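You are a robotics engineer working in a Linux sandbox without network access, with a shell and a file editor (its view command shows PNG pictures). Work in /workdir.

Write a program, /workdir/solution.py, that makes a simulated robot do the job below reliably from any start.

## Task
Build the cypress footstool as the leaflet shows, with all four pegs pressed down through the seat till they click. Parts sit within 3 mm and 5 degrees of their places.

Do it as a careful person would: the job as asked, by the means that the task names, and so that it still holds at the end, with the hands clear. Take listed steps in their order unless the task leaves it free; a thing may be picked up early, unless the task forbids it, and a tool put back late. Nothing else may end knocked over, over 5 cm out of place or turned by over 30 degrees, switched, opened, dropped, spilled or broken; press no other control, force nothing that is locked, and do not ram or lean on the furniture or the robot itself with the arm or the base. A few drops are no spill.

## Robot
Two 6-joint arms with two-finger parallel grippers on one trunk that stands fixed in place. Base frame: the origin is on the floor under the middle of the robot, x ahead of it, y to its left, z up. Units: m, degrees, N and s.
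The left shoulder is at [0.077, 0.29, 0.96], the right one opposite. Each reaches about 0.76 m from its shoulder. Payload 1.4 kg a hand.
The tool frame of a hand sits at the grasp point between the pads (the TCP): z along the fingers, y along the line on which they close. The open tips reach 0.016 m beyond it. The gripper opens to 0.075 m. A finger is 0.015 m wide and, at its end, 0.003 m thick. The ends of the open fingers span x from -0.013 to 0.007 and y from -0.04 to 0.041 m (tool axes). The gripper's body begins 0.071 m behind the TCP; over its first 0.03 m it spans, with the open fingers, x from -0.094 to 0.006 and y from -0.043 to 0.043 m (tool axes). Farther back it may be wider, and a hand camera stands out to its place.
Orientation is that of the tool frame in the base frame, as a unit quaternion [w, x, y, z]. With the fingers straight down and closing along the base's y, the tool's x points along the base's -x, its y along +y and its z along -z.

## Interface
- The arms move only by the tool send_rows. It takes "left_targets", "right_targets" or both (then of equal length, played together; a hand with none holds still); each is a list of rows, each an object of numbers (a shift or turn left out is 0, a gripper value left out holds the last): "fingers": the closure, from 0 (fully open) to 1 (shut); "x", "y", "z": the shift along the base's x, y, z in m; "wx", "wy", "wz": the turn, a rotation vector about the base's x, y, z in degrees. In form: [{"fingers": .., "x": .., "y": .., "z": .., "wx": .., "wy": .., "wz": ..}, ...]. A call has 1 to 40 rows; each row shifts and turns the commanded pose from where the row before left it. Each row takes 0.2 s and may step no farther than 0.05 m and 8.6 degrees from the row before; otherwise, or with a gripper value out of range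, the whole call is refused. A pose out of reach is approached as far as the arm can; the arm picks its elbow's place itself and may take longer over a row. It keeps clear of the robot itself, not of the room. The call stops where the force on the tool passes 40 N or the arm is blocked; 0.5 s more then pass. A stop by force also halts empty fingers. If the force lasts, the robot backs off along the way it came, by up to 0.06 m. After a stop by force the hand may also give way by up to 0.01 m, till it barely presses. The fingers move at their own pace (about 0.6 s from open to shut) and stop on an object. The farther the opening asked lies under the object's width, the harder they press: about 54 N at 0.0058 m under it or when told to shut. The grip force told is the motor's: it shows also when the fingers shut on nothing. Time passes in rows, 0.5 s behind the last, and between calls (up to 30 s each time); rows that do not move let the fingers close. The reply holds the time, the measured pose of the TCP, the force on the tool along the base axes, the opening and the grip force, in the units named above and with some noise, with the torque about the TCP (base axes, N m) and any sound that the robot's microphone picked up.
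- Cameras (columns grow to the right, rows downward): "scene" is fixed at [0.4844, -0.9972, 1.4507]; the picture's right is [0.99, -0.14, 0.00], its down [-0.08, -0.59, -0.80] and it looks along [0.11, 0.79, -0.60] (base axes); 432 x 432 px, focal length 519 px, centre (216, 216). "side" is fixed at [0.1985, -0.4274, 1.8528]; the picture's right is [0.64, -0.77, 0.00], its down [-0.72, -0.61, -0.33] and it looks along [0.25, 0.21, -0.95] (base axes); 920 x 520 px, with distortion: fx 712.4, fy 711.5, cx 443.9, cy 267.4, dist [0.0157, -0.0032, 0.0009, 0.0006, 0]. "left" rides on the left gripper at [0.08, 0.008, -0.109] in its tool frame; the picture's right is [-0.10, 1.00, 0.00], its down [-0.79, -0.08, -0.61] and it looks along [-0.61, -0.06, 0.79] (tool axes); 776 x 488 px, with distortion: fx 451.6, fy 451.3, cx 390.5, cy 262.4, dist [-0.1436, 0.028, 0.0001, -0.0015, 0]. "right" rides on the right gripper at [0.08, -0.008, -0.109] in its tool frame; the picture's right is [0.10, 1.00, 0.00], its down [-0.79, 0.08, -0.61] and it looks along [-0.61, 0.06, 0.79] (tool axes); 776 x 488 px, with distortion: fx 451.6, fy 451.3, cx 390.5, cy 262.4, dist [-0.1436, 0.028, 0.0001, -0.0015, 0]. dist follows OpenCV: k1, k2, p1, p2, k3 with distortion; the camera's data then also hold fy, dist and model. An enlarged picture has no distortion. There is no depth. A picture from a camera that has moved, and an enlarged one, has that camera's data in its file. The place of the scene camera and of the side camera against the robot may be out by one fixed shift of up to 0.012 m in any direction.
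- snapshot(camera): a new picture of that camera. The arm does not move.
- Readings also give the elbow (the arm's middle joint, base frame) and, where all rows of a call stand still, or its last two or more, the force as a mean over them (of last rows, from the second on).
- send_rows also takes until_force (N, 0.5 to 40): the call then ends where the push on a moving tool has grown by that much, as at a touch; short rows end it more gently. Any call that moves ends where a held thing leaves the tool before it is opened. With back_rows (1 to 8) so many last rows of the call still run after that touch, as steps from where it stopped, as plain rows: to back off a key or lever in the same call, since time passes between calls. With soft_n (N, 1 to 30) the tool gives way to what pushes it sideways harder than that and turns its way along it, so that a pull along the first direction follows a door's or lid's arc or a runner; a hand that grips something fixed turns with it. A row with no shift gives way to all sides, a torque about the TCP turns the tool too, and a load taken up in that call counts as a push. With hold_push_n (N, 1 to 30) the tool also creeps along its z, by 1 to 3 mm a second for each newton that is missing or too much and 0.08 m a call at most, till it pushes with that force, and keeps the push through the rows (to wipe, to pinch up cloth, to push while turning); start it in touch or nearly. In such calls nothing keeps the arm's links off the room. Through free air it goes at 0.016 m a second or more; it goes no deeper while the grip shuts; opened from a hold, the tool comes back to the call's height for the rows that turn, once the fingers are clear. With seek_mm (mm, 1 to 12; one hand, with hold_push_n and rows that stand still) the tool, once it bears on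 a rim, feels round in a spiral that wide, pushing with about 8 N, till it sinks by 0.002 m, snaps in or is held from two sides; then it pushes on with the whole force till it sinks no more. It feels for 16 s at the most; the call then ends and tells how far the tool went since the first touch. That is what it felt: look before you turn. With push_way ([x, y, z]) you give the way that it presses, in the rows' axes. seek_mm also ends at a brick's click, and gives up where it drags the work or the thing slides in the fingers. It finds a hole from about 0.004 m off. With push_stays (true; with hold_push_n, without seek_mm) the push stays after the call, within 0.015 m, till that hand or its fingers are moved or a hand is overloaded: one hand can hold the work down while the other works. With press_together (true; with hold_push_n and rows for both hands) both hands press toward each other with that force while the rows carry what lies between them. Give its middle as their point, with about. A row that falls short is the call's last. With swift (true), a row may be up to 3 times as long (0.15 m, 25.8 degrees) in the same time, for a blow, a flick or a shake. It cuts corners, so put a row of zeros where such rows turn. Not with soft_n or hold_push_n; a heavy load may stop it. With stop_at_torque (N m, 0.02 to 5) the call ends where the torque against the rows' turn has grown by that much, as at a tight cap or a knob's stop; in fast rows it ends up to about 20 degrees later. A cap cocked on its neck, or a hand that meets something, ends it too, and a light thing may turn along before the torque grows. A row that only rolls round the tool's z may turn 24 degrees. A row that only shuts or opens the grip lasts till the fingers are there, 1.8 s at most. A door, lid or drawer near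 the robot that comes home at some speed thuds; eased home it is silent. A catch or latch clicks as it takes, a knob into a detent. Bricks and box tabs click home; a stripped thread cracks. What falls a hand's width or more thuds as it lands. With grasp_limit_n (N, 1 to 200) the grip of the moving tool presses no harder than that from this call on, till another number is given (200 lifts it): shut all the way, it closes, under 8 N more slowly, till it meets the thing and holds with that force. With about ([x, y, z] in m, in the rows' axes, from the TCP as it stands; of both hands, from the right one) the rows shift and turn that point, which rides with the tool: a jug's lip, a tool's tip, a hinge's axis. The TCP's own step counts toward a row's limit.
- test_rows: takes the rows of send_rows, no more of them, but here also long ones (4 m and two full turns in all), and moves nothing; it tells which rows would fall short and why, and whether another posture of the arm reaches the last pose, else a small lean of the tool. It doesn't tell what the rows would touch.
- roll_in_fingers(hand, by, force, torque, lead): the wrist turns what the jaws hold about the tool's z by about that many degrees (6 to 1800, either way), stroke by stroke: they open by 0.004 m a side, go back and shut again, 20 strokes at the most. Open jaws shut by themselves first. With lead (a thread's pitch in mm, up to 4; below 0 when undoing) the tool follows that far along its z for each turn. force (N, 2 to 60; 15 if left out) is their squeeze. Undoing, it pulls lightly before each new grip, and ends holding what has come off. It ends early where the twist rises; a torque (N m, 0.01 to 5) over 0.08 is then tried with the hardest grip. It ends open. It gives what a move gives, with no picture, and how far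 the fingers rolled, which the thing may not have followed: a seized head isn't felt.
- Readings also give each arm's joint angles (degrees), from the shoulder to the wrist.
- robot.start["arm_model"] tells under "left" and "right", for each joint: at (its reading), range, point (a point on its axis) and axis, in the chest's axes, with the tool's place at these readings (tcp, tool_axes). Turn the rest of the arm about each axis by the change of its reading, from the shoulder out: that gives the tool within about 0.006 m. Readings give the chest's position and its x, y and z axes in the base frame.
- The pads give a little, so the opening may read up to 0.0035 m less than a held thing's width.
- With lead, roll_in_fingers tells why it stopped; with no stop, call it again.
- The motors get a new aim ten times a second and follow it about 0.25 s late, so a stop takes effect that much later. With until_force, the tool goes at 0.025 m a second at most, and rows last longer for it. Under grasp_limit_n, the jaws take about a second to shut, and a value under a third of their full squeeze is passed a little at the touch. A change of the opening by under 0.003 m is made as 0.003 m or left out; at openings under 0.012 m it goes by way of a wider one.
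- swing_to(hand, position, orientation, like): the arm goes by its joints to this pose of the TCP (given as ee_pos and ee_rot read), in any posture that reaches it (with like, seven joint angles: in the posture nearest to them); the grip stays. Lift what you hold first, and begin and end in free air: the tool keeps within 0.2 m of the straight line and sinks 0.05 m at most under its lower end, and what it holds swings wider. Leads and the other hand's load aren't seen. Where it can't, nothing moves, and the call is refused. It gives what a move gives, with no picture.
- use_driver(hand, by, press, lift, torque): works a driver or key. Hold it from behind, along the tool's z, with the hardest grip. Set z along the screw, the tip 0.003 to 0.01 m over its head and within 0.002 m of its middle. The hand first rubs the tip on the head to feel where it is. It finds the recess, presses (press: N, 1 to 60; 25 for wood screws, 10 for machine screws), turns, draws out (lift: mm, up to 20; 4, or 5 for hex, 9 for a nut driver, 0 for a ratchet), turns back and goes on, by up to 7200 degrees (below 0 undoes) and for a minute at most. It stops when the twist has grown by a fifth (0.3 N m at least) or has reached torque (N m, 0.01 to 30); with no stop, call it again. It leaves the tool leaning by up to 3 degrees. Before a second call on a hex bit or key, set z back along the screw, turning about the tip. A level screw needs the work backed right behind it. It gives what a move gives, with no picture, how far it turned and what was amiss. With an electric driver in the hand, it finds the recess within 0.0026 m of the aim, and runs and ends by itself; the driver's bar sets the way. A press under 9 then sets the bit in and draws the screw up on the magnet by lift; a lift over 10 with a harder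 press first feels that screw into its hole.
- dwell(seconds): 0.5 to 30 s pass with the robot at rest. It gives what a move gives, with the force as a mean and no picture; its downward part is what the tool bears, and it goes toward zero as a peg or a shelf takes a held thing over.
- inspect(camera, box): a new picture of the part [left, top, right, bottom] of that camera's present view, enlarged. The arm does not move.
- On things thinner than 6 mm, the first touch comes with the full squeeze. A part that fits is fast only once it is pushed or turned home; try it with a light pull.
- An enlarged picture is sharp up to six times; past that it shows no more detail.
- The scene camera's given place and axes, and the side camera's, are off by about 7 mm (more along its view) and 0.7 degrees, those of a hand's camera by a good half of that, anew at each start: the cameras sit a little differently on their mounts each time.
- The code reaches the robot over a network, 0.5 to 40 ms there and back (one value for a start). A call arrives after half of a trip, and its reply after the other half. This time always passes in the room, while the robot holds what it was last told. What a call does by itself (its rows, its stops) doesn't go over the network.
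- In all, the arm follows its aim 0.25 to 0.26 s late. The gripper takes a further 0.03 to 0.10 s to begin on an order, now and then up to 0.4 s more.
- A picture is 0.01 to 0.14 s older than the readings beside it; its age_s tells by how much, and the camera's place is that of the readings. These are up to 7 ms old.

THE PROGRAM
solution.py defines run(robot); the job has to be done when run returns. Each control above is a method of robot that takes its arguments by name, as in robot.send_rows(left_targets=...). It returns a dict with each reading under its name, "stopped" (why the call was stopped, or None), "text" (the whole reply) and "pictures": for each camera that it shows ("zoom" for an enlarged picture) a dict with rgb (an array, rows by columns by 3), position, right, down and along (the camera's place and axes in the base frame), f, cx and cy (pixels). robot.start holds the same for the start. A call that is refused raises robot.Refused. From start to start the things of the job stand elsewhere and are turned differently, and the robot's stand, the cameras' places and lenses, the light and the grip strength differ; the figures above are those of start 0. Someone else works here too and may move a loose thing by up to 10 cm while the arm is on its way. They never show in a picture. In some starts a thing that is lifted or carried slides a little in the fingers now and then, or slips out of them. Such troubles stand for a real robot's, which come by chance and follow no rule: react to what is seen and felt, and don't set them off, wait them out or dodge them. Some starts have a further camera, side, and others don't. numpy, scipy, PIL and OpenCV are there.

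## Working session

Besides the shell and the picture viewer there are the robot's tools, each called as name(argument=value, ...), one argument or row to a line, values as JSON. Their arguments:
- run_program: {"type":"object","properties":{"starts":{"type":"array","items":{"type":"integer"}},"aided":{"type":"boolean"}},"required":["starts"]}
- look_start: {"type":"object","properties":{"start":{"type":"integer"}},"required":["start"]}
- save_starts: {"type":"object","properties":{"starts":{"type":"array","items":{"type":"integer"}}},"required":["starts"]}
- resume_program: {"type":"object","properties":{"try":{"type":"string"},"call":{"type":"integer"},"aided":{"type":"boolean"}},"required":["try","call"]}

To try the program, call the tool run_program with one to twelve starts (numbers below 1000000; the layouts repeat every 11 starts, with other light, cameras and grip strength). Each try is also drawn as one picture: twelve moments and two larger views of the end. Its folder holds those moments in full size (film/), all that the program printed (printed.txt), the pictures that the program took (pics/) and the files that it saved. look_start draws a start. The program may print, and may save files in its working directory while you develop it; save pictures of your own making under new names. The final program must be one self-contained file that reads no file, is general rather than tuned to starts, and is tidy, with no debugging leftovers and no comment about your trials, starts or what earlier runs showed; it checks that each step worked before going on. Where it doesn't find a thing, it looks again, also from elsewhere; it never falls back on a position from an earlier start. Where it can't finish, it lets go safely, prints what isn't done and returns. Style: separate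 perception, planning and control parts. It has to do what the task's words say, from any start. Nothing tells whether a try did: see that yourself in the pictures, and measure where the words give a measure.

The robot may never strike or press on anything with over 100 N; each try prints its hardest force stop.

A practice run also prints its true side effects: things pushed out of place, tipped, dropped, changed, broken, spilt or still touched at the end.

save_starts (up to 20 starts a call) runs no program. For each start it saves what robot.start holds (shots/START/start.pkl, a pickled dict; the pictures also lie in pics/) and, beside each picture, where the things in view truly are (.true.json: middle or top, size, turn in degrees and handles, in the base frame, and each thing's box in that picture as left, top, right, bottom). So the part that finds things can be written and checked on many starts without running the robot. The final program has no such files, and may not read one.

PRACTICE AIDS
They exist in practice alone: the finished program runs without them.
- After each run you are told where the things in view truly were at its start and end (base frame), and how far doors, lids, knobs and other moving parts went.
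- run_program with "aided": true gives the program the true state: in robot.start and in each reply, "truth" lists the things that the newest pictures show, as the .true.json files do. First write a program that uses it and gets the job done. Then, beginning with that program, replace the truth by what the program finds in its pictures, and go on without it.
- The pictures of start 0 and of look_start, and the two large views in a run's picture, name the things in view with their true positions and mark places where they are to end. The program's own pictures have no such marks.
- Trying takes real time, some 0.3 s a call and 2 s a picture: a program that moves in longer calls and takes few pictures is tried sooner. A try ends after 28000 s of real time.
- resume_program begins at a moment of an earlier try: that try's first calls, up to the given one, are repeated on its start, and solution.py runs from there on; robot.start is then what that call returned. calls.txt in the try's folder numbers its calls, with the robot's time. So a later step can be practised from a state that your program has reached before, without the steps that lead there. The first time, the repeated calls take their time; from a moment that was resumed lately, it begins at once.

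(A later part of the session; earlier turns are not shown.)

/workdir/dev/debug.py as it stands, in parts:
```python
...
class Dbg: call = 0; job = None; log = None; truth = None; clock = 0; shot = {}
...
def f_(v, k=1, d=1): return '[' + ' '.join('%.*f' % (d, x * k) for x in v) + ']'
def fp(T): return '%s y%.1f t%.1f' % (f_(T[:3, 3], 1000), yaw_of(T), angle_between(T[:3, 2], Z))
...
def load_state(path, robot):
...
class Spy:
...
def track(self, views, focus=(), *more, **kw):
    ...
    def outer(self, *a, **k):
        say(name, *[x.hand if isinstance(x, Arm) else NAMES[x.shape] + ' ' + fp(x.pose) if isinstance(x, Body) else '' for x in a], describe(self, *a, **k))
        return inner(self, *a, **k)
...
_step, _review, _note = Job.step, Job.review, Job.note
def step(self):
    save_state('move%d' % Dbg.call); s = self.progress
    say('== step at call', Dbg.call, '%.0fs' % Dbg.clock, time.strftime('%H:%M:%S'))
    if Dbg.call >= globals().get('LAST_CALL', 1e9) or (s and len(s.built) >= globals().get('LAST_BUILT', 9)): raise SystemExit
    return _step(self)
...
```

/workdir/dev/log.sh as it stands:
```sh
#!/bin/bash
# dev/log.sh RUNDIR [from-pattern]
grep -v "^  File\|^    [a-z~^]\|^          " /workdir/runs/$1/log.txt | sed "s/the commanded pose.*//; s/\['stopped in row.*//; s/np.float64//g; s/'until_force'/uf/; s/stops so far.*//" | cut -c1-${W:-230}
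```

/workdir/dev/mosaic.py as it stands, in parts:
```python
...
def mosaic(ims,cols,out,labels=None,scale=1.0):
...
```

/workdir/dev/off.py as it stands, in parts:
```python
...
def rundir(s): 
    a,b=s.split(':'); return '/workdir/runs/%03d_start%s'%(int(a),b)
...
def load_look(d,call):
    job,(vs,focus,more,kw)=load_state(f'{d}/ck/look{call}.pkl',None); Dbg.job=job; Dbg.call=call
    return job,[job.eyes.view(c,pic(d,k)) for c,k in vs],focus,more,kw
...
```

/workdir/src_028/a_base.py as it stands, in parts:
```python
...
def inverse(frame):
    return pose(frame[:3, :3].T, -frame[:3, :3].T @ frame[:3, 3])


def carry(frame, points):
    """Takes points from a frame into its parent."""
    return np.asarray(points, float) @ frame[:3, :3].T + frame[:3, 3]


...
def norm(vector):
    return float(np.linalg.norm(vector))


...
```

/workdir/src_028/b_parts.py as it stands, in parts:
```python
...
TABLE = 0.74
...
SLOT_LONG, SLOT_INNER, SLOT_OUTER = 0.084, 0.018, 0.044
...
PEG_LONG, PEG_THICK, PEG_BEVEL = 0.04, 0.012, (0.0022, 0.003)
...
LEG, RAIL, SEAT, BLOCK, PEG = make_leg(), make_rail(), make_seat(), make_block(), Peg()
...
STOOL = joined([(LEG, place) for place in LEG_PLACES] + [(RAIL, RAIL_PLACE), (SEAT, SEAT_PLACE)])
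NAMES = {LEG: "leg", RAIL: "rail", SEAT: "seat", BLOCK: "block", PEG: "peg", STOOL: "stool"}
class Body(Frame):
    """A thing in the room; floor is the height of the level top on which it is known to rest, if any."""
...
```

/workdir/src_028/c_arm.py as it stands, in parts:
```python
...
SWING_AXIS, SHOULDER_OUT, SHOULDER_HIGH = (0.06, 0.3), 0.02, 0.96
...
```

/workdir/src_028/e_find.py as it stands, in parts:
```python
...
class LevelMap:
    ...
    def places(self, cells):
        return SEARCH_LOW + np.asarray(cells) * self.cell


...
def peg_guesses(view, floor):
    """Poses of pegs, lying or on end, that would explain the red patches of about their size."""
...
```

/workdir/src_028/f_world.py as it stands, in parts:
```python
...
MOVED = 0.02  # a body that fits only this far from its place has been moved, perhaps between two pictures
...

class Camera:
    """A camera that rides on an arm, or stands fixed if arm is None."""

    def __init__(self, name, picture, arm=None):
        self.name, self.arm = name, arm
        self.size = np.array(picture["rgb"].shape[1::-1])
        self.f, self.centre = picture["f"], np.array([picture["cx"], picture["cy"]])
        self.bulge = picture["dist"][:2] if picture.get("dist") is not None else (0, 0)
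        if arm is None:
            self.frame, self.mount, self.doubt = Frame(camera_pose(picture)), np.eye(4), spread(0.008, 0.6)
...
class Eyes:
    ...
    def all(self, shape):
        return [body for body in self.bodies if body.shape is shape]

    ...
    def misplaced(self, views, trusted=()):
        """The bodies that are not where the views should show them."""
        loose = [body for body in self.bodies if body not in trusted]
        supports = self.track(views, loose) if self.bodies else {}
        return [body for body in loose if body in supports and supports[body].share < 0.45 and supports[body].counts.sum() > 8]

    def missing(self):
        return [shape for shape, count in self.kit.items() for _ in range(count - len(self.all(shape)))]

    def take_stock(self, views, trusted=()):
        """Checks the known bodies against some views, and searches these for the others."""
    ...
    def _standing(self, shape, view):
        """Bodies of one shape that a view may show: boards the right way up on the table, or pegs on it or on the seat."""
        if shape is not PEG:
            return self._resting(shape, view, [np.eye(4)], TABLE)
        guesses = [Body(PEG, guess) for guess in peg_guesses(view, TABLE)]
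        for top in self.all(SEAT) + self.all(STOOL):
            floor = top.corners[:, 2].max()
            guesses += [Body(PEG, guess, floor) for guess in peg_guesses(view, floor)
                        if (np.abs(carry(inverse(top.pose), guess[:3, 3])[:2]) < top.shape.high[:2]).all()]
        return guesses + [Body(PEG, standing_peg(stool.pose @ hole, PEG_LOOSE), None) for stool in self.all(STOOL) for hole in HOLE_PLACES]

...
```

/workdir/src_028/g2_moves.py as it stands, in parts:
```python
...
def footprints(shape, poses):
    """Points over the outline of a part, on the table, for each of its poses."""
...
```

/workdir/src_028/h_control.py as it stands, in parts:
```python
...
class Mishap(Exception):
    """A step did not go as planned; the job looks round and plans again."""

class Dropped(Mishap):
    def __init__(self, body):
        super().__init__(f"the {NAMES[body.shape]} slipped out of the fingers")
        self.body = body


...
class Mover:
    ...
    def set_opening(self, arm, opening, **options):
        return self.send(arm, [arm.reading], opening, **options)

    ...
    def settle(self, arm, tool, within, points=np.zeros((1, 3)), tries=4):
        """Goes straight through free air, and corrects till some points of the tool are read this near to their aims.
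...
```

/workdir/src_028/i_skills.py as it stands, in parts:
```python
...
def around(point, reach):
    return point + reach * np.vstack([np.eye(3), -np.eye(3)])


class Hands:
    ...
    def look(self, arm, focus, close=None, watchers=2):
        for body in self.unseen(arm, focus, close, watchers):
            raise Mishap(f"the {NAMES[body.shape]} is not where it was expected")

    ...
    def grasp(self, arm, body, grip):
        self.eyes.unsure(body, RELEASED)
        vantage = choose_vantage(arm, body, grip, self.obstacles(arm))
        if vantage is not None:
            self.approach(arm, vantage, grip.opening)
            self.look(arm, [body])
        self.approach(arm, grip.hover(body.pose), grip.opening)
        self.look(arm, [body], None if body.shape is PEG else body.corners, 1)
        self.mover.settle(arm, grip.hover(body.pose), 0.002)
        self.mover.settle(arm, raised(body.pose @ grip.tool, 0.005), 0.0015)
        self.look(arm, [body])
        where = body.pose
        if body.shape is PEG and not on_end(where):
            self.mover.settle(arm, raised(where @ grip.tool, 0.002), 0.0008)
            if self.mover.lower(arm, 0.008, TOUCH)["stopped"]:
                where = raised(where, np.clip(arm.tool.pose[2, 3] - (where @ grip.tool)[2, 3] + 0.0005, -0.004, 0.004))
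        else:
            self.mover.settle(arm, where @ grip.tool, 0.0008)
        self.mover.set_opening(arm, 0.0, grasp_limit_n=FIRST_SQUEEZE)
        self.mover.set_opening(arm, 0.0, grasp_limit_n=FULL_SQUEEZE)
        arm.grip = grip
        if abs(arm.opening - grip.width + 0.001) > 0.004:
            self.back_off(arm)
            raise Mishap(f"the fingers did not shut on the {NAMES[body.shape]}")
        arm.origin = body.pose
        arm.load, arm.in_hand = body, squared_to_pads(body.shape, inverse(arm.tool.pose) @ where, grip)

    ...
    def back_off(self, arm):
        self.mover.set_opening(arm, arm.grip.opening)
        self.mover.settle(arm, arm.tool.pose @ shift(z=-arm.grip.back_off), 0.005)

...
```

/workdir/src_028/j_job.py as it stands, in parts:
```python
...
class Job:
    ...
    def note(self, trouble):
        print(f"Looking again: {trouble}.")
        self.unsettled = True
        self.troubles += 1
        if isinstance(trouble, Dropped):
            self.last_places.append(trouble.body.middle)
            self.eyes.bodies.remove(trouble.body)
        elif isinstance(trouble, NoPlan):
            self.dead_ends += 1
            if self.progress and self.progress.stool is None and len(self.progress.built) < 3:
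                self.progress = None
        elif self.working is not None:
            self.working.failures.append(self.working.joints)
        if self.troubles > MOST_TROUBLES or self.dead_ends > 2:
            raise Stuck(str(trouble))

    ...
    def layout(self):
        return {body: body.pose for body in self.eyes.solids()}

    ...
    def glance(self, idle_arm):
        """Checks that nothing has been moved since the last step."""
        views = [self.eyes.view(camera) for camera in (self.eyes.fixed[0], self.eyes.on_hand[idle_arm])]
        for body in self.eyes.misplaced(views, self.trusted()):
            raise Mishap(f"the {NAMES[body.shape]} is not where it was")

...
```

```bash
cd /workdir; dev/ed <<'E'
sub('h_','''class Dropped(Mishap):
    def __init__(self, body):
        super().__init__(f"the {NAMES[body.shape]} slipped out of the fingers")
        self.body = body
''','''class Astray(Mishap):
    """A body is not where it was thought to be."""

    def __init__(self, body, how):
        super().__init__(f"the {NAMES[body.shape]} {how}")
        self.body = body


class Dropped(Astray):
    def __init__(self, body):
        super().__init__(body, "slipped out of the fingers")
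''')
sub('i_','''raise Mishap(f"the {NAMES[body.shape]} is not where it was expected")''','''raise Astray(body, "is not where it was expected")''')
sub('i_','''raise Mishap(f"the fingers did not shut on the {NAMES[body.shape]}")''','''raise Astray(body, "was not between the fingers")''')
sub('i_','''        self.look(arm, [body], None if body.shape is PEG else body.corners, 1)
''','''        close = body.corners if body.shape is not PEG else None if body.floor == TABLE else around(body.middle, 0.055)
        self.look(arm, [body], close, 1)
''')
sub('i_','''        self.mover.set_opening(arm, arm.grip.opening)
        self.mover.settle(''','''        """Draws the fingers away. If they cannot open, they close again a little, or they would take along what they are wedged in."""
        if arm.opening > 0.003:
            self.mover.set_opening(arm, arm.grip.opening)
            if arm.opening < arm.grip.opening - 0.004:
                self.mover.set_opening(arm, arm.opening - 0.004)
        self.mover.settle(''')
sub('j_','''        if isinstance(trouble, Dropped):
            self.last_places.append(trouble.body.middle)
            self.eyes.bodies.remove(trouble.body)
        elif isinstance(trouble, NoPlan):
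            self.dead_ends += 1
''','''        if isinstance(trouble, Dropped) or isinstance(trouble, Astray) and trouble.body in self.lying_pegs():
            self.forget(trouble.body)
        if isinstance(trouble, NoPlan):
            self.dead_ends += 1
            for peg in self.lying_pegs() if self.dead_ends == 2 else []:
                self.forget(peg)
''')
sub('j_','''        elif self.working is not None:
''','''        elif self.working is not None and not isinstance(trouble, Dropped):
''')
sub('j_','''    def step(self):
''','''    def lying_pegs(self):
        return [peg for peg in self.eyes.all(PEG) if peg.floor is not None and all(peg is not arm.load for arm in self.arms)]

    def forget(self, body):
        self.last_places.append(body.middle)
        self.eyes.bodies.remove(body)

    def step(self):
''')
sub('j_','''            raise Mishap(f"the {NAMES[body.shape]} is not where it was")''','''            raise Astray(body, "is not where it was")''')
sub('f_','''        supports = self.track(views, loose) if self.bodies else {}
        return [body for body in loose if body in supports and supports[body].share < 0.45 and supports[body].counts.sum() > 8]
''','''        places = {body: body.middle for body in loose}
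        supports = self.track(views, loose) if self.bodies else {}
        return [body for body in loose if norm(body.middle - places[body]) > MOVED
                or body in supports and supports[body].share < 0.45 and supports[body].counts.sum() > 8]
''')
sub('f_','''            guesses += [Body(PEG, guess, floor) for guess in peg_guesses(view, floor)
                        if (np.abs(carry(inverse(top.pose), guess[:3, 3])[:2]) < top.shape.high[:2]).all()]
''','''            guesses += [Body(PEG, guess, floor) for guess in peg_guesses(view, floor) if is_borne(guess, top)]
''')
sub('f_','''class Camera:
''','''def is_borne(peg, seat):
    """Whether a peg at this pose would stay on the seat, and neither fall off it nor through one of its slots."""
    x, y = np.abs(carry(inverse(seat.pose) @ peg, np.outer([0, -0.45, 0.45], Z * PEG_LONG))[:, :2]).T
    held = (x < seat.shape.high[0]) & (y < seat.shape.high[1]) & ~((x < SLOT_LONG / 2) & (y > SLOT_INNER) & (y < SLOT_OUTER))
    return held[0] or held[1:].all()


class Camera:
''')
E
grep -n "Dropped\|Mishap" dev/debug.py; sed -n 1,200p src/e_find.py | sed -n '60,139p'
```

```text
        left, top, wide, high, area = stats[label]
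        if not 0.00015 < area * level.cell ** 2 < 0.003:
            continue
        window = np.s_[top:top + high, left:left + wide]
        patch = excess[window] * (labels[window] == label)
        strength = np.percentile(patch[patch > 0], 80)
        places = level.places(np.argwhere(patch > 0.55 * strength) + [top, left])
        spreads, axes = np.linalg.eigh(np.cov(places.T))
        thick, long = np.sqrt(12 * spreads.clip(0))
        if strength > 48 and 0.006 < thick < 0.028 and 0.018 < long < 0.1:
            lying = lying_peg(*places.mean(0), heading(axes[:, 1]), floor)
            ray = view.pose[:3, 3] - lying[:3, 3]
            guesses += [lying] * int(long < 0.058) + [shift(*lying[:3, 3] + ray / ray[2] * (PEG_LONG - PEG_THICK) / 2)]
    return guesses


@dataclass
class Table:
    """The part of the table top that is known to be there."""

    low: np.ndarray
    high: np.ndarray

    def brink(self, x, height):
        """About how likely a thing that falls from this height is to scatter over the near edge."""
        return np.exp(-np.maximum(x - self.low[0], 0) / (0.017 + 0.3 * height))

    def holds(self, points, margin):
        return ((points[..., :2] > self.low + margin) & (points[..., :2] < self.high - margin)).all((-1, -2))


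def rows_to_edge(tints, start, way, band):
    """How many rows of some maps lie between a start and the first at which a band of columns is unseen or has a long step in colour."""
    changes = np.hstack([np.linalg.norm(tint[6:, band] - tint[:-6, band], axis=2) for tint in tints])
    seen = np.isfinite(changes).sum(1)
    is_edge = np.pad(((changes > 0.14).sum(1) > 0.55 * seen) | (seen < 60), 3, constant_values=True)
    return is_edge[min(start, len(is_edge) - 1)::way].argmax()


def find_table(views, bodies):
    """The table reaches as far as things stand on it, and on toward the robot and some way to the sides while no edge shows."""
    tints = []
    for view in views:
        for body in bodies:
            view.cover(body.corners, 0.006)
        level = LevelMap(view, TABLE)
        colours = np.log(level.read(view.rgb.astype(np.float32)) + 15)
        tints.append(np.where(level.shown[..., None], np.dstack([colours.mean(2), 2 * (colours[..., 0] - colours[..., 2])]), np.nan))
    corners = np.rint((np.vstack([body.corners for body in bodies])[:, :2] - SEARCH_LOW) / level.cell).astype(int).clip(0)
    (near, right), (far, left) = corners.min(0), corners.max(0)
    near -= max(rows_to_edge(tints, near + 1, -1, np.s_[right:left]) - 1, 0)
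    tints = [tint.swapaxes(0, 1) for tint in tints]
    right, left = (start + way * np.clip(rows_to_edge(tints, start, way, np.s_[near + 5:near + 125]) - 15, 0, 60)
                   for start, way in ((right, -1), (left, 1)))
    return Table(level.places((near, right)), level.places((far, left)))


def find_leaflet(views, table):
    """A body that fills the room of the white card at the back of the table; None if no card shows."""
    votes = []
    for view in views:
        level = LevelMap(view, TABLE, 0.005)
        red, _, blue = cv2.split(level.read(view.rgb.astype(np.float32)))
        places = level.places(np.moveaxis(np.indices(red.shape), 0, -1))
        bare = level.shown & table.holds(places[:, :, None], 0)
        if bare.sum() > 1000:
            white = (blue > 1.9 * np.median(blue[bare])) & (blue / (red + 1) > 1.35 * np.median(blue[bare] / (red[bare] + 1)))
            white = cv2.morphologyEx((white & level.shown).astype(np.uint8), cv2.MORPH_CLOSE, np.ones((11, 11)))
            votes.append(np.where(level.shown, 2.0 * white - 1, 0))
    card = (sum(votes) > 0) & (places[..., 0] > table.high[0] - 0.12) & (places[..., 1] < table.high[1])
    count, labels, stats, _ = cv2.connectedComponentsWithStats(cv2.morphologyEx(card.astype(np.uint8), cv2.MORPH_OPEN, np.ones((3, 9))))
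    if count < 2 or stats[1:, cv2.CC_STAT_AREA].max() < 300:
        return None
    points = places[labels == 1 + stats[1:, cv2.CC_STAT_AREA].argmax()]
    yaw = max(range(-30, 31, 2), key=lambda yaw: ((along := points @ turn(Z, yaw)[:2, 0]) < along.min() + 0.02).sum())
    local = points @ turn(Z, yaw)[:2, :2]
    front = local[:, 0].min() - 0.004
    sides = local[local[:, 0] < front + 0.04, 1]
    boxes = [[(front + 0.035 * k, sides.min() - 0.01, 0), (front + 0.25, sides.max() + 0.01, 0.06 * (k + 1))] for k in range(4)]
    return Body(Leaflet(boxes), upright(0, 0, TABLE, yaw))
```

```bash
cd /workdir; cat dev/regress.py dev/surv1.py dev/t3.py; cat dev/lib.py | head -40
```

```text
from off import *
import re
for d in [rundir(a) for a in sys.argv[1:]]:
    logged={}
    for m in re.finditer(r'^ look (\d+) \w+ \S+s (.*) tool',open(d+'/log.txt').read(),re.M):
        logged.setdefault(int(m.group(1)),[]).append(m.group(2))
    n=0; out=[]
    for c,texts in logged.items():
        try: job,views,focus,more,kw=load_look(d,c)
        except Exception as e: continue
        old=sorted((k,float(v)) for k,v in re.findall(r'([A-Z])\*? (\d\.\d\d)/\d+',texts[-1]))
        if not old: continue
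        s=job.eyes.track(views,focus,*more,**kw); n+=1
        new=sorted((NAMES[b.shape][0].upper(),round(float(v.share),2)) for b,v in s.items() if b in focus)
        if len(old)!=len(new) or any(abs(a[1]-b[1])>0.12 for a,b in zip(old,new)): out.append('%d %s -> %s'%(c,' '.join('%s%.2f'%x for x in old),' '.join('%s%.2f'%x for x in new)))
    print(d[-11:],n,'; '.join(out),flush=True)
from det1 import *
class Fake:
    def __init__(s,D): s.start=D['start']; s.D=D
    def snapshot(s,camera): return {'pictures':{camera:s.D['pics'][camera]}}
def survey(i,side=True):
    D=pickle.load(open(f'/workdir/runs/005_start{i}/survey.pkl','rb'))
    if not side: del D['start']['pictures']['side']
    R=Fake(D); arms=[Arm(h,R.start) for h in SIDES]; E=Eyes(R,arms)
    for a in arms: a.read(D['read']); E.on_hand[a].calibrate([D['pics'][a.hand],R.start['pictures'][a.hand]])
    views=[E.view(c) for c in E.fixed+list(E.on_hand.values())]
    E.take_stock(views); return E,views
def top_picture(E,views):
    acc=None
    for v in views[::-1]:
        L=LevelMap(v,TABLE,0.003); im=L.read(v.rgb); im[~L.shown]=0
        acc=im if acc is None else np.where(L.shown[...,None],im,acc)
    im=np.ascontiguousarray(acc[::-1,::-1])
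    def px(p): return (int((SEARCH_HIGH[1]-p[1])/0.003),int((SEARCH_HIGH[0]-p[0])/0.003))
    for b in E.bodies+[E.leaflet]*(E.leaflet is not None): cv2.polylines(im,[np.array([px(q) for q in footprints(b.shape,[b.pose])[0]])],True,(255,0,255),1)
    cv2.rectangle(im,px(E.table.low),px(E.table.high),(0,255,255),1); return im
if __name__=='__main__':
  ims=[]; side=sys.argv[1]=='1'
  for i in (map(int,sys.argv[2:]) if len(sys.argv)>2 else [*range(11),16]):
    t0=time.time(); E,views=survey(i,side); dt=time.time()-t0; sup=E.track(views); out=[]; errs=[]
    for b in E.bodies:
        ts=[t for t in truth(i) if NAMES[b.shape] in t['name']]
        d=min([(b.middle-t['centre']) for t in ts],key=norm) if ts else np.zeros(3)
        if ts: errs.append(d)
        out.append('%s%s %.2f/%d'%(NAMES[b.shape][0],'' if norm(d)<0.03 else '!!',*((sup[b].share,sup[b].counts.sum()) if b in sup else (0,0))))
    errs=np.array(errs)*1000
    print(i,'%.0fs'%dt,' '.join(out),'MISSING' if E.missing() else '',[NAMES[s] for s in E.missing()] or '','off',errs.mean(0).round(),errs.std(0).round(1),'edge %.3f'%E.table.low[0])
    ims.append(top_picture(E,views))
    pickle.dump(dict(bodies=[(NAMES[b.shape],b.pose) for b in E.bodies],table=(E.table.low,E.table.high),leaflet=E.leaflet and (E.leaflet.shape.boxes,E.leaflet.pose),errors=[a.errors for a in E.arms]),open(f'/workdir/dev/world{i}.pkl','wb')) if side else 0
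  mosaic(ims,4,f'view/m{1 if side else 2}.png',range(len(ims)),1.0)
from off import *
from plan1 import describe
for a in sys.argv[1:]:
    r,s,c=a.split(':'); d=rundir(r+':'+s)
    job,_=load_state(f'{d}/ck/move{c}.pkl',None); Dbg.job=job; job.review(); pr=job.progress; t=time.time()
    print(a,fmt(pr.site),pr.pressed,[ (NAMES.get(b.shape),fmt(b.pose)) for b in job.layout() if b.shape is PEG])
    try: m=job.next_move(); print('  ',describe(m),fmt(m.goal))
    except NoPlan as e: print('  ',e)
    print('  %.1fs'%(time.time()-t))
import sys,glob,pickle,json,time,os
sys.path.insert(0,'/workdir/dev')
for _f in sorted(glob.glob('/workdir/src/[a-y]*.py')):
    exec(compile(open(_f).read(),_f,'exec'),globals())
from mosaic import mosaic
np.set_printoptions(precision=4,suppress=True,linewidth=170)
def overlay(fit,view,scale=1):
    im=view.rgb.copy(); im[view.usable==0]=(im[view.usable==0]*0.6+np.array([0,0,50])).astype(np.uint8)
    if scale!=1: im=cv2.resize(im,None,fx=scale,fy=scale,interpolation=cv2.INTER_CUBIC)
    for s in fit.sightings:
        if s.view is view:
            px=view.project(carry(s.body.pose,s.points))[0]; e=s.errors()
            for p,r,ee in zip(px,s.rising,e):
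                col=(0,0,255) if r==0 else (0,200,0) if abs(ee)<0.9 else (255,0,0)
                cv2.circle(im,tuple(np.rint(((p+.5)*scale-.5)*16).astype(int).tolist()),24,col,-1,cv2.LINE_AA,4)
    return im
def T_read(r,h): return pose(Rotation.from_quat(r[h+'_ee_rot'],scalar_first=True).as_matrix(),r[h+'_ee_pos'])
def fmt(T):
    t=angle_between(T[:3,2],Z); return '(%.4f %.4f %.4f yaw %.1f tilt %.1f)'%(*T[:3,3],yaw_of(T),t)
```

```bash
cd /workdir; dev/ed <<'E'
sub('f_','''        places = {body: body.middle for body in loose}
        supports = self.track(views, loose) if self.bodies else {}
        return [body for body in loose if norm(body.middle - places[body]) > MOVED
                or body in supports and supports[body].share < 0.45 and supports[body].counts.sum() > 8]
''','''        supports = self.track(views, loose) if self.bodies else {}
        return [body for body in loose if body in supports and supports[body].share < 0.45 and supports[body].counts.sum() > 8]
''')
E
cd dev; cat > t7.py <<'E'
from off import *
for a in sys.argv[1:]:
    r,s,c=a.split(':'); job,views,*_=load_look(rundir(r+':'+s),int(c)); e=job.eyes
    print(a,[f_(p.middle,1000,0) for p in e.all(PEG)])
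    for p in job.lying_pegs(): job.forget(p)
    e.take_stock(views); print('   ->',[f_(p.middle,1000,0) for p in e.all(PEG)],[NAMES[s] for s in e.missing()])
E
python t7.py 28:90:264 28:86:437; cat debug.py | head -120
```

```text
28:90:264 ['[390 -165 746]', '[555 -359 746]', '[523 -45 896]']
   -> ['[555 -359 746]', '[390 -164 746]', '[594 106 746]'] []
28:86:437 ['[414 287 746]']
   -> ['[474 326 746]'] []
# ---- development harness: logs, checkpoints; never part of the final program
import pickle, io, os, time, traceback
SHARED = dict(LEG=LEG, RAIL=RAIL, SEAT=SEAT, BLOCK=BLOCK, PEG=PEG, STOOL=STOOL)
PLACES = LEG_PLACES + HOLE_PLACES + [RAIL_PLACE, SEAT_PLACE]
class Dbg: call = 0; job = None; log = None; truth = None; clock = 0; shot = {}
def say(*a):
    if Dbg.log: print(*a, file=Dbg.log, flush=True)
    else: print(*a)
def f_(v, k=1, d=1): return '[' + ' '.join('%.*f' % (d, x * k) for x in v) + ']'
def fp(T): return '%s y%.1f t%.1f' % (f_(T[:3, 3], 1000), yaw_of(T), angle_between(T[:3, 2], Z))
def plain(o, memo):
    """Object graph -> plain data, so that it loads under changed code."""
    if isinstance(o, Spy): return ('robot',)
    for k, v in SHARED.items():
        if o is v: return ('shape', k)
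    for k, v in enumerate(PLACES):
        if o is v: return ('place', k)
    if isinstance(o, Planner): return ('planner',)
    if isinstance(o, (list, set, tuple)): return (type(o).__name__, [plain(x, memo) for x in o])
    if isinstance(o, dict): return ('dict', [(plain(k, memo), plain(v, memo)) for k, v in o.items()])
    if globals().get(type(o).__name__) is type(o) and hasattr(o, '__dict__'):
        if id(o) in memo: return ('ref', id(o))
        memo[id(o)] = o
        return ('obj', id(o), type(o).__name__, [(k, plain(v, memo)) for k, v in vars(o).items()])
    return ('val', o)
def unplain(p, robot, memo):
    k = p[0]
    if k == 'robot': return robot
    if k == 'shape': return SHARED[p[1]]
    if k == 'place': return PLACES[p[1]]
    if k == 'planner': return None
    if k in ('list', 'set', 'tuple'): return {'list': list, 'set': set, 'tuple': tuple}[k](unplain(x, robot, memo) for x in p[1])
    if k == 'dict': return {unplain(a, robot, memo): unplain(b, robot, memo) for a, b in p[1]}
    if k == 'ref': return memo[p[1]]
    if k == 'obj':
        o = memo[p[1]] = object.__new__(globals()[p[2]])
        for name, v in p[3]: setattr(o, name, unplain(v, robot, memo))
        return o
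    return p[1]
def save_state(name, extra=None):
    os.makedirs('ck', exist_ok=True)
    pickle.dump(plain((Dbg.job, extra), {}), open('ck/%s.pkl' % name, 'wb'))
def load_state(path, robot):
    job, extra = unplain(pickle.load(open(path, 'rb')), robot, {})
    for a in job.arms:
        if not hasattr(a, 'failures'): a.failures = a.barred
    if not hasattr(job, 'working'): job.working = None
    if not hasattr(job.eyes, 'weeded'): job.eyes.weeded = []
    if job.progress and not hasattr(job.progress, 'attempts'): job.progress.attempts = {}
    if job.progress and not hasattr(job.progress, 'balked'): job.progress.balked = globals().get('BALKED')
    if job.eyes.leaflet: job.eyes.leaflet.shape.__class__ = Leaflet
    if job.eyes.table is not None: job.planner = Planner(job.arms, job.eyes.table)
    return job, extra
class Spy:
    def __init__(s, robot): s._r = robot; s.start = robot.start; s.Refused = robot.Refused
    def __getattr__(s, name):
        def call(**kw):
            r = getattr(s._r, name)(**kw); Dbg.call += 1; Dbg.clock = r.get('clock', Dbg.clock)
            if 'truth' in r and r['pictures']: Dbg.truth = r['truth']
            for p in r['pictures'].values(): p['call'] = Dbg.call
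            if name in ('snapshot', 'inspect'): return r
            hand = next((h for h in SIDES if h + '_targets' in kw), None); line = '%d %.0fs %s' % (Dbg.call, Dbg.clock, name)
            if hand:
                rows = kw[hand + '_targets']; tot = np.array([[w.get(k, 0) for k in ('x', 'y', 'z', 'wx', 'wy', 'wz')] for w in rows]).sum(0)
                arm = next(a for a in Dbg.job.arms if a.hand == hand); now = np.array(r[hand + '_ee_pos'])
                line = '%d %.0fs %s n%d cmd%s %.1fd got%s F%s w%.1f g%.0f %s' % (Dbg.call, Dbg.clock, hand[0], len(rows), f_(tot[:3], 1000), norm(tot[3:]), f_(now - arm.reading[:3, 3], 1000),
                        f_(r[hand + '_contact_force'], 1, 0), r[hand + '_width'] * 1000, r[hand + '_finger_force'], {k: v for k, v in kw.items() if 'targets' not in k} or '')
            known = ('clock', 'left_', 'right_', 'chest ', 'truth', 'left joints', 'right joints')
            more = [l for l in r['text'].splitlines() if not l.startswith(known + ('stopped',))]
            say('  ', line, 'STOP ' + str(r['stopped']).replace('the force on the tool changed by as much as was asked; the commanded pose now lies on the row\'s line, as far along as the tool got', 'touch')[8:] if r['stopped'] else '', ' | '.join(more)[:300], [k for k in r if not k.startswith(known) and k not in ('stopped', 'text', 'pictures')] or '')
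            return r
        return call
def truth_error(body):
    best = None
    for t in Dbg.truth or []:
        if NAMES[body.shape] in t['name']:
            d = body.middle - t['centre']
            if best is None or norm(d) < norm(best[0]): best = d, t
    return best
_view, _track = Eyes.view, Eyes.track
def view(self, camera, picture=None):
    picture = picture or self.picture(camera); v = _view(self, camera, picture); v.call = picture.get('call'); return v
def track(self, views, focus=(), *more, **kw):
    if Dbg.log: save_state('look%d' % Dbg.call, ([(v.camera, v.call) for v in views], list(focus), more, kw))
    before = {b: b.pose for b in self.bodies}; tools = [a.tool.pose for a in self.arms]; sig = {a: np.sqrt(np.diag(a.tool_doubt())[:3]) for a in self.arms}; t0 = time.process_time()
    out = _track(self, views, focus, *more, **kw)
    text = []
    for b, sup in out.items():
        share, n = sup.share, sup.counts.sum()
        if b not in focus and share > 0.7: continue
        d, a = difference(before[b], b.pose)
        text.append('%s%s %.2f/%d' % (NAMES[b.shape][0].upper() if b in focus else NAMES[b.shape][0], '*' * any(x.load is b for x in self.arms), share, n) + ('!' if b in focus and share >= SEEN and not sup.is_firm else '') + (' d%s %.1f' % (f_(d, 1000), norm(a)) if b in focus and len(focus) < 4 and norm(d) > 3e-4 else ''))
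    say(' look', Dbg.call, ''.join(v.camera.name[0] if v.camera.arm else v.camera.name[1] for v in views), '%.1fs' % (time.process_time() - t0), ' '.join(text), 'tool',
        *['%s%s %.1f s%s' % (a.hand[0], f_(difference(t, a.tool.pose)[0], 1000), distance(t, a.tool.pose)[1], f_(sig[a], 1000, 0)) for a, t in zip(self.arms, tools) if distance(t, a.tool.pose)[0] > 5e-4])
    return out
Eyes.view, Eyes.track = view, track
def traced(cls, name, describe=lambda *a, **k: ''):
    inner = getattr(cls, name)
    def outer(self, *a, **k):
        say(name, *[x.hand if isinstance(x, Arm) else NAMES[x.shape] + ' ' + fp(x.pose) if isinstance(x, Body) else '' for x in a], describe(self, *a, **k))
        return inner(self, *a, **k)
    setattr(cls, name, outer)
for _n in ('park', 'take', 'let_go', 'put_down', 'fit_in', 'press', 'drag', 'shove', 'withdraw'):
    if hasattr(Hands, _n): traced(Hands, _n)
for _n in ('survey', 'search'): traced(Job, _n)
_step, _review, _note = Job.step, Job.review, Job.note
def step(self):
    save_state('move%d' % Dbg.call); s = self.progress
    say('== step at call', Dbg.call, '%.0fs' % Dbg.clock, time.strftime('%H:%M:%S'))
    if Dbg.call >= globals().get('LAST_CALL', 1e9) or (s and len(s.built) >= globals().get('LAST_BUILT', 9)): raise SystemExit
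    return _step(self)
def review(self):
    try: _review(self)
    finally:
        s = self.progress
        if s:
            back = inverse(s.site); near = [(b, p) for b in self.eyes.bodies + [b for b in s.built if b not in self.eyes.bodies and not s.pressed] for sh, p in [(LEG, LEG_PLACES[0]), (LEG, LEG_PLACES[1]), (RAIL, RAIL_PLACE), (SEAT, SEAT_PLACE)] if b.shape is sh and norm(b.pose[:3, 3] - (s.site @ p)[:3, 3]) < 0.02]
            say('= site', fp(s.site), 'built', len(s.built), *[NAMES[b.shape] + fp(inverse(p) @ back @ facing_like(b.pose, s.site)) for b, p in near], {k: round(float(peg_depth(p, s.holes()[k])) * 1000, 1) for k, p in s.filling(self.eyes.all(PEG)).items()} or '', s.pressed or '', [NAMES[m] for m in self.eyes.missing()] or '')
def note(self, trouble):
    say('!! TROUBLE at', Dbg.call, trouble, '<', *[f.name for f in traceback.extract_tb(trouble.__traceback__)[2:] if f.name not in ('outer', 'step')])
```

```bash
cd /workdir; for s in 83 89; do echo "#### $s"; W=170 dev/log.sh 028_start$s | grep -B17 'did not shut'; W=170 dev/log.sh 028_start$s | grep -A14 'did not shut' | grep -E '^ look|^take'; done; echo; echo "### 82"; W=170 dev/log.sh 028_start82 | grep -B6 'slipped' | cut -c1-170
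```

```text
#### 83
 look 151 ir 0.4s B 0.96/110 P 1.00/14 P 1.00/15 P 0.85/13 P 1.00/14 S 0.88/389 tool r[-1.1 1.4 0.6] 0.5 s[2 2 3]
take left peg [482.4 209.0 746.0] y139.7 t90.0  
   152 226s l n19 cmd[2.0 195.9 -86.3] 110.4d got[1.9 195.7 -85.4] F[-1 0 -1] w31.9 g0    
 look 153 l 0.4s P 0.80/39 d[0.0 0.4 0.0] 1.3 tool l[-0.3 -3.2 0.8] 0.4 s[4 4 4]
   154 229s l n9 cmd[-25.3 -8.5 -54.5] 29.7d got[-26.2 -9.8 -53.9] F[-0 -0 -1] w31.9 g0    
 look 155 l 0.3s  tool l[-0.2 -0.1 -0.8] 0.3 s[4 4 4]
   156 230s l n1 cmd[0.8 -0.8 -1.7] 0.7d got[0.8 0.1 -0.8] F[0 0 1] w31.9 g0    
   157 233s l n4 cmd[32.2 11.8 -29.6] 0.2d got[31.1 11.8 -30.0] F[-1 0 -0] w31.9 g0 {uf: 20.0}   
 look 158 l 0.3s b 0.20/5 tool
   159 234s l n1 cmd[1.0 -0.2 -2.8] 0.3d got[2.9 -0.6 -2.4] F[-1 0 -0] w31.9 g0    
   160 234s l n1 cmd[-1.2 0.3 -0.2] 0.2d got[-1.5 0.6 -0.5] F[0 -1 0] w31.9 g0    
   161 236s l n9 cmd[0.0 -0.0 -8.0] 0.0d got[0.0 0.4 -1.8] F[-3 0 2] w31.7 g0 {uf: 8} STOP in row 5 (left hand): touch  
   162 238s l n1 cmd[0.0 0.0 0.0] 0.0d got[0.1 0.3 0.3] F[1 -0 -0] w0.0 g12 {'grasp_limit_n': 6}   
   163 239s l n1 cmd[0.0 0.0 0.0] 0.0d got[-0.1 0.0 0.0] F[1 0 0] w0.0 g12 {'grasp_limit_n': 200}   
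   164 240s l n1 cmd[0.0 0.0 0.0] 0.0d got[-5.3 10.4 -0.2] F[-4 1 9] w31.7 g0    
   165 241s l n4 cmd[-31.4 -15.3 33.5] 0.2d got[-24.6 -25.7 32.2] F[0 -1 -1] w32.0 g0    
   166 242s l n1 cmd[-4.1 6.2 0.7] 2.2d got[-5.3 6.6 0.3] F[1 0 -1] w32.0 g0    
!! TROUBLE at 166 the fingers did not shut on the peg < transfer take grasp
 look 173 iclr 2.0s B 0.90/327 P 0.00/40 P 0.94/51 P 0.95/44 P 0.91/48 S 0.88/576 tool l[0.9 -0.6 -1.2] 0.6 s[3 2 3] r[0.7 0.6 0.6] 0.7 s[3 3 3]
 look 173 iclr 0.8s B 0.91/327 P 0.94/51 P 0.94/44 P 0.93/49 S 0.88/576 P 0.90/46 tool
#### 89
   282 390s r n16 cmd[-164.1 288.4 -95.9] 73.6d got[-165.6 287.3 -96.8] F[-1 -2 -1] w32.0 g0    
 look 283 r 0.2s P 0.97/39 tool r[-0.1 1.0 -2.9] 0.2 s[4 4 5]
   284 392s r n9 cmd[-22.1 24.2 -45.5] 29.7d got[-20.1 25.3 -44.7] F[-1 -3 1] w32.0 g0    
 look 285 r 0.4s  tool r[1.6 0.5 -4.6] 0.4 s[4 4 4]
   286 394s r n2 cmd[-4.1 -1.3 -2.3] 0.5d got[-4.8 -2.1 -5.1] F[-1 1 0] w32.0 g0    
   287 396s r n5 cmd[25.8 -23.2 -25.9] 0.4d got[24.6 -22.1 -24.3] F[0 1 0] w32.0 g0 {uf: 20.0}   
   288 397s r n1 cmd[1.0 -0.6 -1.9] 0.1d got[0.9 -0.3 -1.5] F[-0 1 0] w32.0 g0    
 look 289 r 0.6s  tool r[-0.8 1.3 -1.6] 0.1 s[3 3 4]
   290 398s r n1 cmd[1.6 -1.9 -3.2] 0.3d got[2.2 -1.1 -3.2] F[-1 -0 0] w32.0 g0    
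   291 399s r n1 cmd[-0.4 -0.5 -0.0] 0.2d got[0.3 -0.4 0.4] F[-0 -1 -0] w32.0 g0    
   292 400s r n1 cmd[-0.6 -0.2 -0.3] 0.0d got[0.0 0.0 0.0] F[-1 -1 0] w32.0 g0    
   293 401s r n1 cmd[-0.6 -0.2 -0.3] 0.0d got[-1.3 -1.6 -1.6] F[1 2 1] w32.0 g0    
   294 403s r n8 cmd[0.0 0.1 -8.0] 0.0d got[-0.1 -0.2 -0.5] F[0 1 2] w32.0 g0 {uf: 8} STOP in row 8 (right hand): touch  
   295 406s r n1 cmd[0.0 0.0 0.0] 0.0d got[0.2 0.2 0.1] F[1 2 2] w0.0 g34 {'grasp_limit_n': 6}   
   296 406s r n1 cmd[0.0 0.0 0.0] 0.0d got[-0.1 0.0 0.0] F[0 2 2] w0.0 g34 {'grasp_limit_n': 200}   
   297 408s r n1 cmd[0.0 0.0 0.0] 0.0d got[-0.1 0.1 0.0] F[1 1 0] w32.0 g0    
   298 409s r n5 cmd[-25.4 24.3 33.1] 0.3d got[-25.4 23.5 32.7] F[-1 -1 -0] w32.0 g0    
!! TROUBLE at 298 the fingers did not shut on the peg < transfer take grasp
 look 305 iclr 1.7s B 0.91/265 P 0.00/34 P 0.87/54 S 0.87/580 tool l[0.3 0.3 -1.1] 0.3 s[3 2 3] r[-1.4 1.1 0.7] 0.6 s[3 2 3]
 look 305 iclr 0.7s B 0.91/265 P 0.88/54 S 0.87/579 P 0.92/52 tool l[0.2 -0.1 -0.5] 0.0 s[1 1 1]

### 82
   222 322s r n8 cmd[-0.0 -0.0 -8.0] 0.0d got[0.7 -0.5 -1.1] F[-0 -0 1] w32.1 g0 {uf: 8} STOP in row 6 (right hand): touch  
   223 325s r n1 cmd[0.0 0.0 0.0] 0.0d got[0.0 1.0 0.1] F[0 -1 1] w10.8 g19 {'grasp_limit_n': 6}   
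   224 326s r n1 cmd[0.0 0.0 0.0] 0.0d got[0.1 -0.4 0.1] F[-1 -0 0] w10.5 g46 {'grasp_limit_n': 200}   
   225 327s r n2 cmd[0.0 0.0 24.9] 0.0d got[-1.7 -1.0 23.0] F[1 1 -1] w10.5 g46    
fit_in right   
   226 331s r n40 cmd[4.6 -351.6 197.9] 151.6d got[38.1 -22.3 121.0] F[-0 -1 -0] w0.0 g39  STOP in row 12 (right hand): the held thing left the tool; 
!! TROUBLE at 226 the peg slipped out of the fingers < transfer fit_in bring approach travel follow send
--
   295 429s l n8 cmd[-0.0 0.0 -8.0] 0.0d got[0.1 -0.1 -1.1] F[1 -0 2] w32.1 g0 {uf: 8} STOP in row 6 (left hand): touch  
   296 431s l n1 cmd[0.0 0.0 0.0] 0.0d got[0.4 -0.5 0.1] F[-0 0 1] w10.8 g19 {'grasp_limit_n': 6}   
   297 432s l n1 cmd[0.0 0.0 0.0] 0.0d got[0.1 0.1 0.0] F[-0 0 0] w10.5 g46 {'grasp_limit_n': 200}   
   298 433s l n2 cmd[0.1 -0.0 24.9] 0.0d got[-0.1 1.2 24.0] F[1 -0 -0] w10.5 g46    
put_down left  
   299 437s l n28 cmd[94.6 82.5 0.0] 147.9d got[85.6 54.0 15.4] F[-0 0 0] w0.0 g39  STOP in row 16 (left hand): the held thing left the tool; 
!! TROUBLE at 299 the peg slipped out of the fingers < transfer put_down bring approach travel follow send
--
   316 466s r n8 cmd[-0.0 -0.0 -8.0] 0.0d got[1.1 0.9 -0.5] F[-2 -2 2] w31.6 g0 {uf: 8} STOP in row 4 (right hand): touch  
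   317 468s r n1 cmd[0.0 0.0 0.0] 0.0d got[0.4 0.4 0.4] F[-1 -0 1] w10.8 g20 {'grasp_limit_n': 6}   
   318 468s r n1 cmd[0.0 0.0 0.0] 0.0d got[0.0 0.1 -0.2] F[-0 -1 -0] w10.5 g45 {'grasp_limit_n': 200}   
   319 469s r n2 cmd[0.0 0.0 24.9] 0.0d got[-1.1 0.2 21.7] F[-0 -0 0] w10.5 g46    
fit_in right   
   320 472s r n40 cmd[-70.2 -355.1 177.2] 147.0d got[2.8 1.9 103.8] F[-1 -2 -0] w0.0 g40  STOP in row 7 (right hand): the held thing left the tool; 
!! TROUBLE at 320 the peg slipped out of the fingers < transfer fit_in bring approach travel follow send
--
   410 611s r n8 cmd[0.0 0.0 -8.0] 0.0d got[-0.2 0.1 -2.5] F[-1 -1 2] w32.1 g0 {uf: 8} STOP in row 7 (right hand): touch  
   411 613s r n1 cmd[0.0 0.0 0.0] 0.0d got[0.5 0.4 0.2] F[0 -0 1] w10.8 g18 {'grasp_limit_n': 6}   
   412 614s r n1 cmd[0.0 0.0 0.0] 0.0d got[-0.6 0.6 -0.1] F[-0 -1 2] w10.5 g46 {'grasp_limit_n': 200}   
   413 615s r n2 cmd[-0.0 -0.0 24.9] 0.0d got[-1.6 -1.5 21.6] F[0 0 -0] w10.5 g46    
fit_in right   
   414 618s r n40 cmd[22.6 -28.6 99.1] 80.2d got[1.4 0.9 116.8] F[2 2 -1] w0.0 g40  STOP in row 8 (right hand): the held thing left the tool; 
!! TROUBLE at 414 the peg slipped out of the fingers < transfer fit_in bring approach travel follow send
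```

```bash
cd /workdir; W=200 dev/log.sh 028_start86 | grep -E '^= site|^take|^!!|^shove|^press' | head -40
```

```text
= site [420.0 -225.0 740.0] y120.0 t0.0 built 0 leg[-15.2 4.6 -0.0] y-10.0 t0.0   
take right leg [381.1 -166.9 740.0] y110.0 t0.0  
= site [420.6 -225.1 740.0] y120.2 t0.0 built 1 leg[0.0 0.0 0.0] y-0.0 t0.0   
take right leg [526.6 72.5 740.0] y95.6 t0.0  
!! TROUBLE at 35 the leg is not where it was expected < transfer take grasp look
= site [420.8 -225.3 740.0] y120.3 t0.0 built 1 leg[0.0 0.0 0.0] y-0.0 t0.0   
take right leg [526.5 72.6 740.0] y95.7 t0.0  
= site [421.1 -225.2 740.0] y120.3 t0.0 built 2 leg[-0.0 0.1 0.1] y0.1 t0.0 leg[0.0 -0.1 0.1] y0.3 t0.0   
take right rail [554.0 -222.9 740.0] y112.3 t0.0  
= site [420.2 -225.9 740.0] y120.2 t0.0 built 3 leg[-0.0 0.1 0.0] y0.0 t0.0 leg[0.0 -0.1 0.0] y0.3 t0.0 rail[-0.1 -0.3 0.9] y-0.1 t0.3   
take left seat [651.6 287.4 740.0] y143.0 t0.0  
= site [420.4 -225.2 740.0] y120.3 t0.0 built 3 leg[-0.2 0.1 -0.0] y0.1 t0.0 leg[0.2 -0.1 -0.0] y0.2 t0.0 rail[0.3 -0.7 1.1] y-0.2 t0.6   
take right seat [582.2 31.1 740.0] y-179.6 t0.0  
= site [420.7 -225.6 740.0] y120.2 t0.0 built 4 leg[0.5 0.1 0.0] y0.0 t0.0 leg[0.0 -0.1 0.1] y0.1 t0.0 rail[0.3 -0.0 1.0] y-0.1 t0.1 seat[0.1 -0.0 -0.0] y0.0 t0.0   
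take right peg [394.9 37.5 746.0] y-163.7 t89.9  
= site [421.6 -224.3 740.0] y120.8 t0.0 built 4 leg[-0.2 2.3 -0.0] y-0.5 t0.0 leg[-0.7 0.5 0.0] y-0.5 t0.0 rail[-0.4 1.4 0.9] y-0.6 t0.2 seat[-0.6 1.5 -0.1] y-0.6 t0.0 {1: 18.9}  
press   stool [421.6 -224.3 740.0] y120.8 t0.0 
!! TROUBLE at 236 a peg did not click < press
= site [421.4 -224.0 740.0] y120.6 t0.0 built 4 leg[-0.5 2.1 0.0] y-0.4 t0.0 leg[-1.0 0.7 0.0] y-0.3 t0.0 rail[-0.7 1.5 1.0] y-0.5 t0.2 seat[-1.0 1.5 -0.0] y-0.4 t0.0 {1: 19.2}  
shove  
= site [434.7 -218.5 740.0] y120.8 t0.0 built 4 leg[1.6 16.6 0.0] y-0.5 t0.0 leg[1.1 14.8 0.0] y-0.4 t0.0 rail[1.4 15.7 1.0] y-0.6 t0.1 seat[1.1 15.7 -0.0] y-0.5 t0.0 {1: 22.0}  
press   stool [434.7 -218.5 740.0] y120.8 t0.0 
= site [434.4 -218.6 740.0] y120.7 t0.0 built 4  {1} 
take right peg [382.9 -53.3 746.0] y139.7 t90.0  
= site [434.2 -218.1 740.0] y120.8 t0.0 built 4 {0: 24.1} {1} 
press   stool [434.2 -218.1 740.0] y120.8 t0.0 
= site [434.8 -217.9 740.0] y120.8 t0.0 built 4  {0, 1} 
take right peg [312.3 109.1 746.0] y-146.0 t90.0  
= site [434.8 -218.0 740.0] y120.7 t0.0 built 4 {2: 18.6} {0, 1} 
press   stool [434.8 -218.0 740.0] y120.7 t0.0 
!! TROUBLE at 380 a peg did not click < press
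= site [434.9 -218.0 740.0] y120.7 t0.0 built 4 {2: 18.1} {0, 1} 
shove  
= site [447.2 -211.2 740.0] y121.0 t0.0 built 4 {2: 23.6} {0, 1} 
press   stool [447.2 -211.2 740.0] y121.0 t0.0 
= site [447.7 -210.6 740.0] y121.1 t0.0 built 4  {0, 1, 2} 
take left peg [413.7 287.2 746.0] y80.0 t90.0  
!! TROUBLE at 430 the peg is not where it was expected < transfer take grasp look
= site [447.8 -211.2 740.0] y120.5 t0.0 built 4  {0, 1, 2} 
!! TROUBLE at 437 a peg lies where no hand can take it < next_move uncover
```

```bash
cd /workdir/dev; cat > t8.py <<'E'
from off import *
ims=[]
for s in sys.argv[1:]:
    job,_=load_state(f'/workdir/mc/{s}.pkl',None); Dbg.job=job; e=job.eyes
    im=np.full((420,620,3),255,np.uint8)
    px=lambda p:(int(310-p[1]*550),int(420-(p[0]-0.1)*550))
    for b,T in job.layout().items():
        cv2.polylines(im,[np.array([px(q) for q in footprints(b.shape,[T])[0]])],True,(200,0,0) if b.shape is PEG else (0,0,0),1)
    if job.progress: cv2.polylines(im,[np.array([px(q) for q in footprints(STOOL,[job.progress.site])[0]])],True,(0,160,0),1)
    cv2.rectangle(im,px(e.table.low),px(e.table.high),(0,150,255),1)
    for sd in (1,-1):
        for r in (0.5,0.6): cv2.circle(im,px((SWING_AXIS[0],sd*SWING_AXIS[1])),int(r*550),(200,200,200),1)
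    ims.append(im); print(s,job.progress and (fp(job.progress.site),job.progress.pressed),[(NAMES.get(b.shape),fp(T)) for b,T in job.layout().items() if b.shape in (PEG,RAIL)])
mosaic(ims,3,'/workdir/view/m1.png',sys.argv[1:])
E
python t8.py 200 210 216
```

```text
200 None [('rail', '[624.9 -258.6 740.0] y83.3 t0.0'), ('peg', '[324.3 113.9 746.0] y56.8 t90.0'), ('peg', '[406.1 41.8 746.0] y-163.4 t89.9'), ('peg', '[525.8 180.1 746.0] y-157.1 t90.0'), ('peg', '[426.1 292.9 746.0] y-91.6 t90.0')]
210 ('[466.1 -1.8 740.0] y93.3 t0.0', {0, 2, 3}) [('peg', '[514.7 -30.5 746.0] y122.8 t90.0')]
216 ('[481.1 -373.6 740.0] y59.8 t0.0', {0, 1, 2}) [('peg', '[428.1 -306.1 746.0] y-49.0 t90.0')]
```

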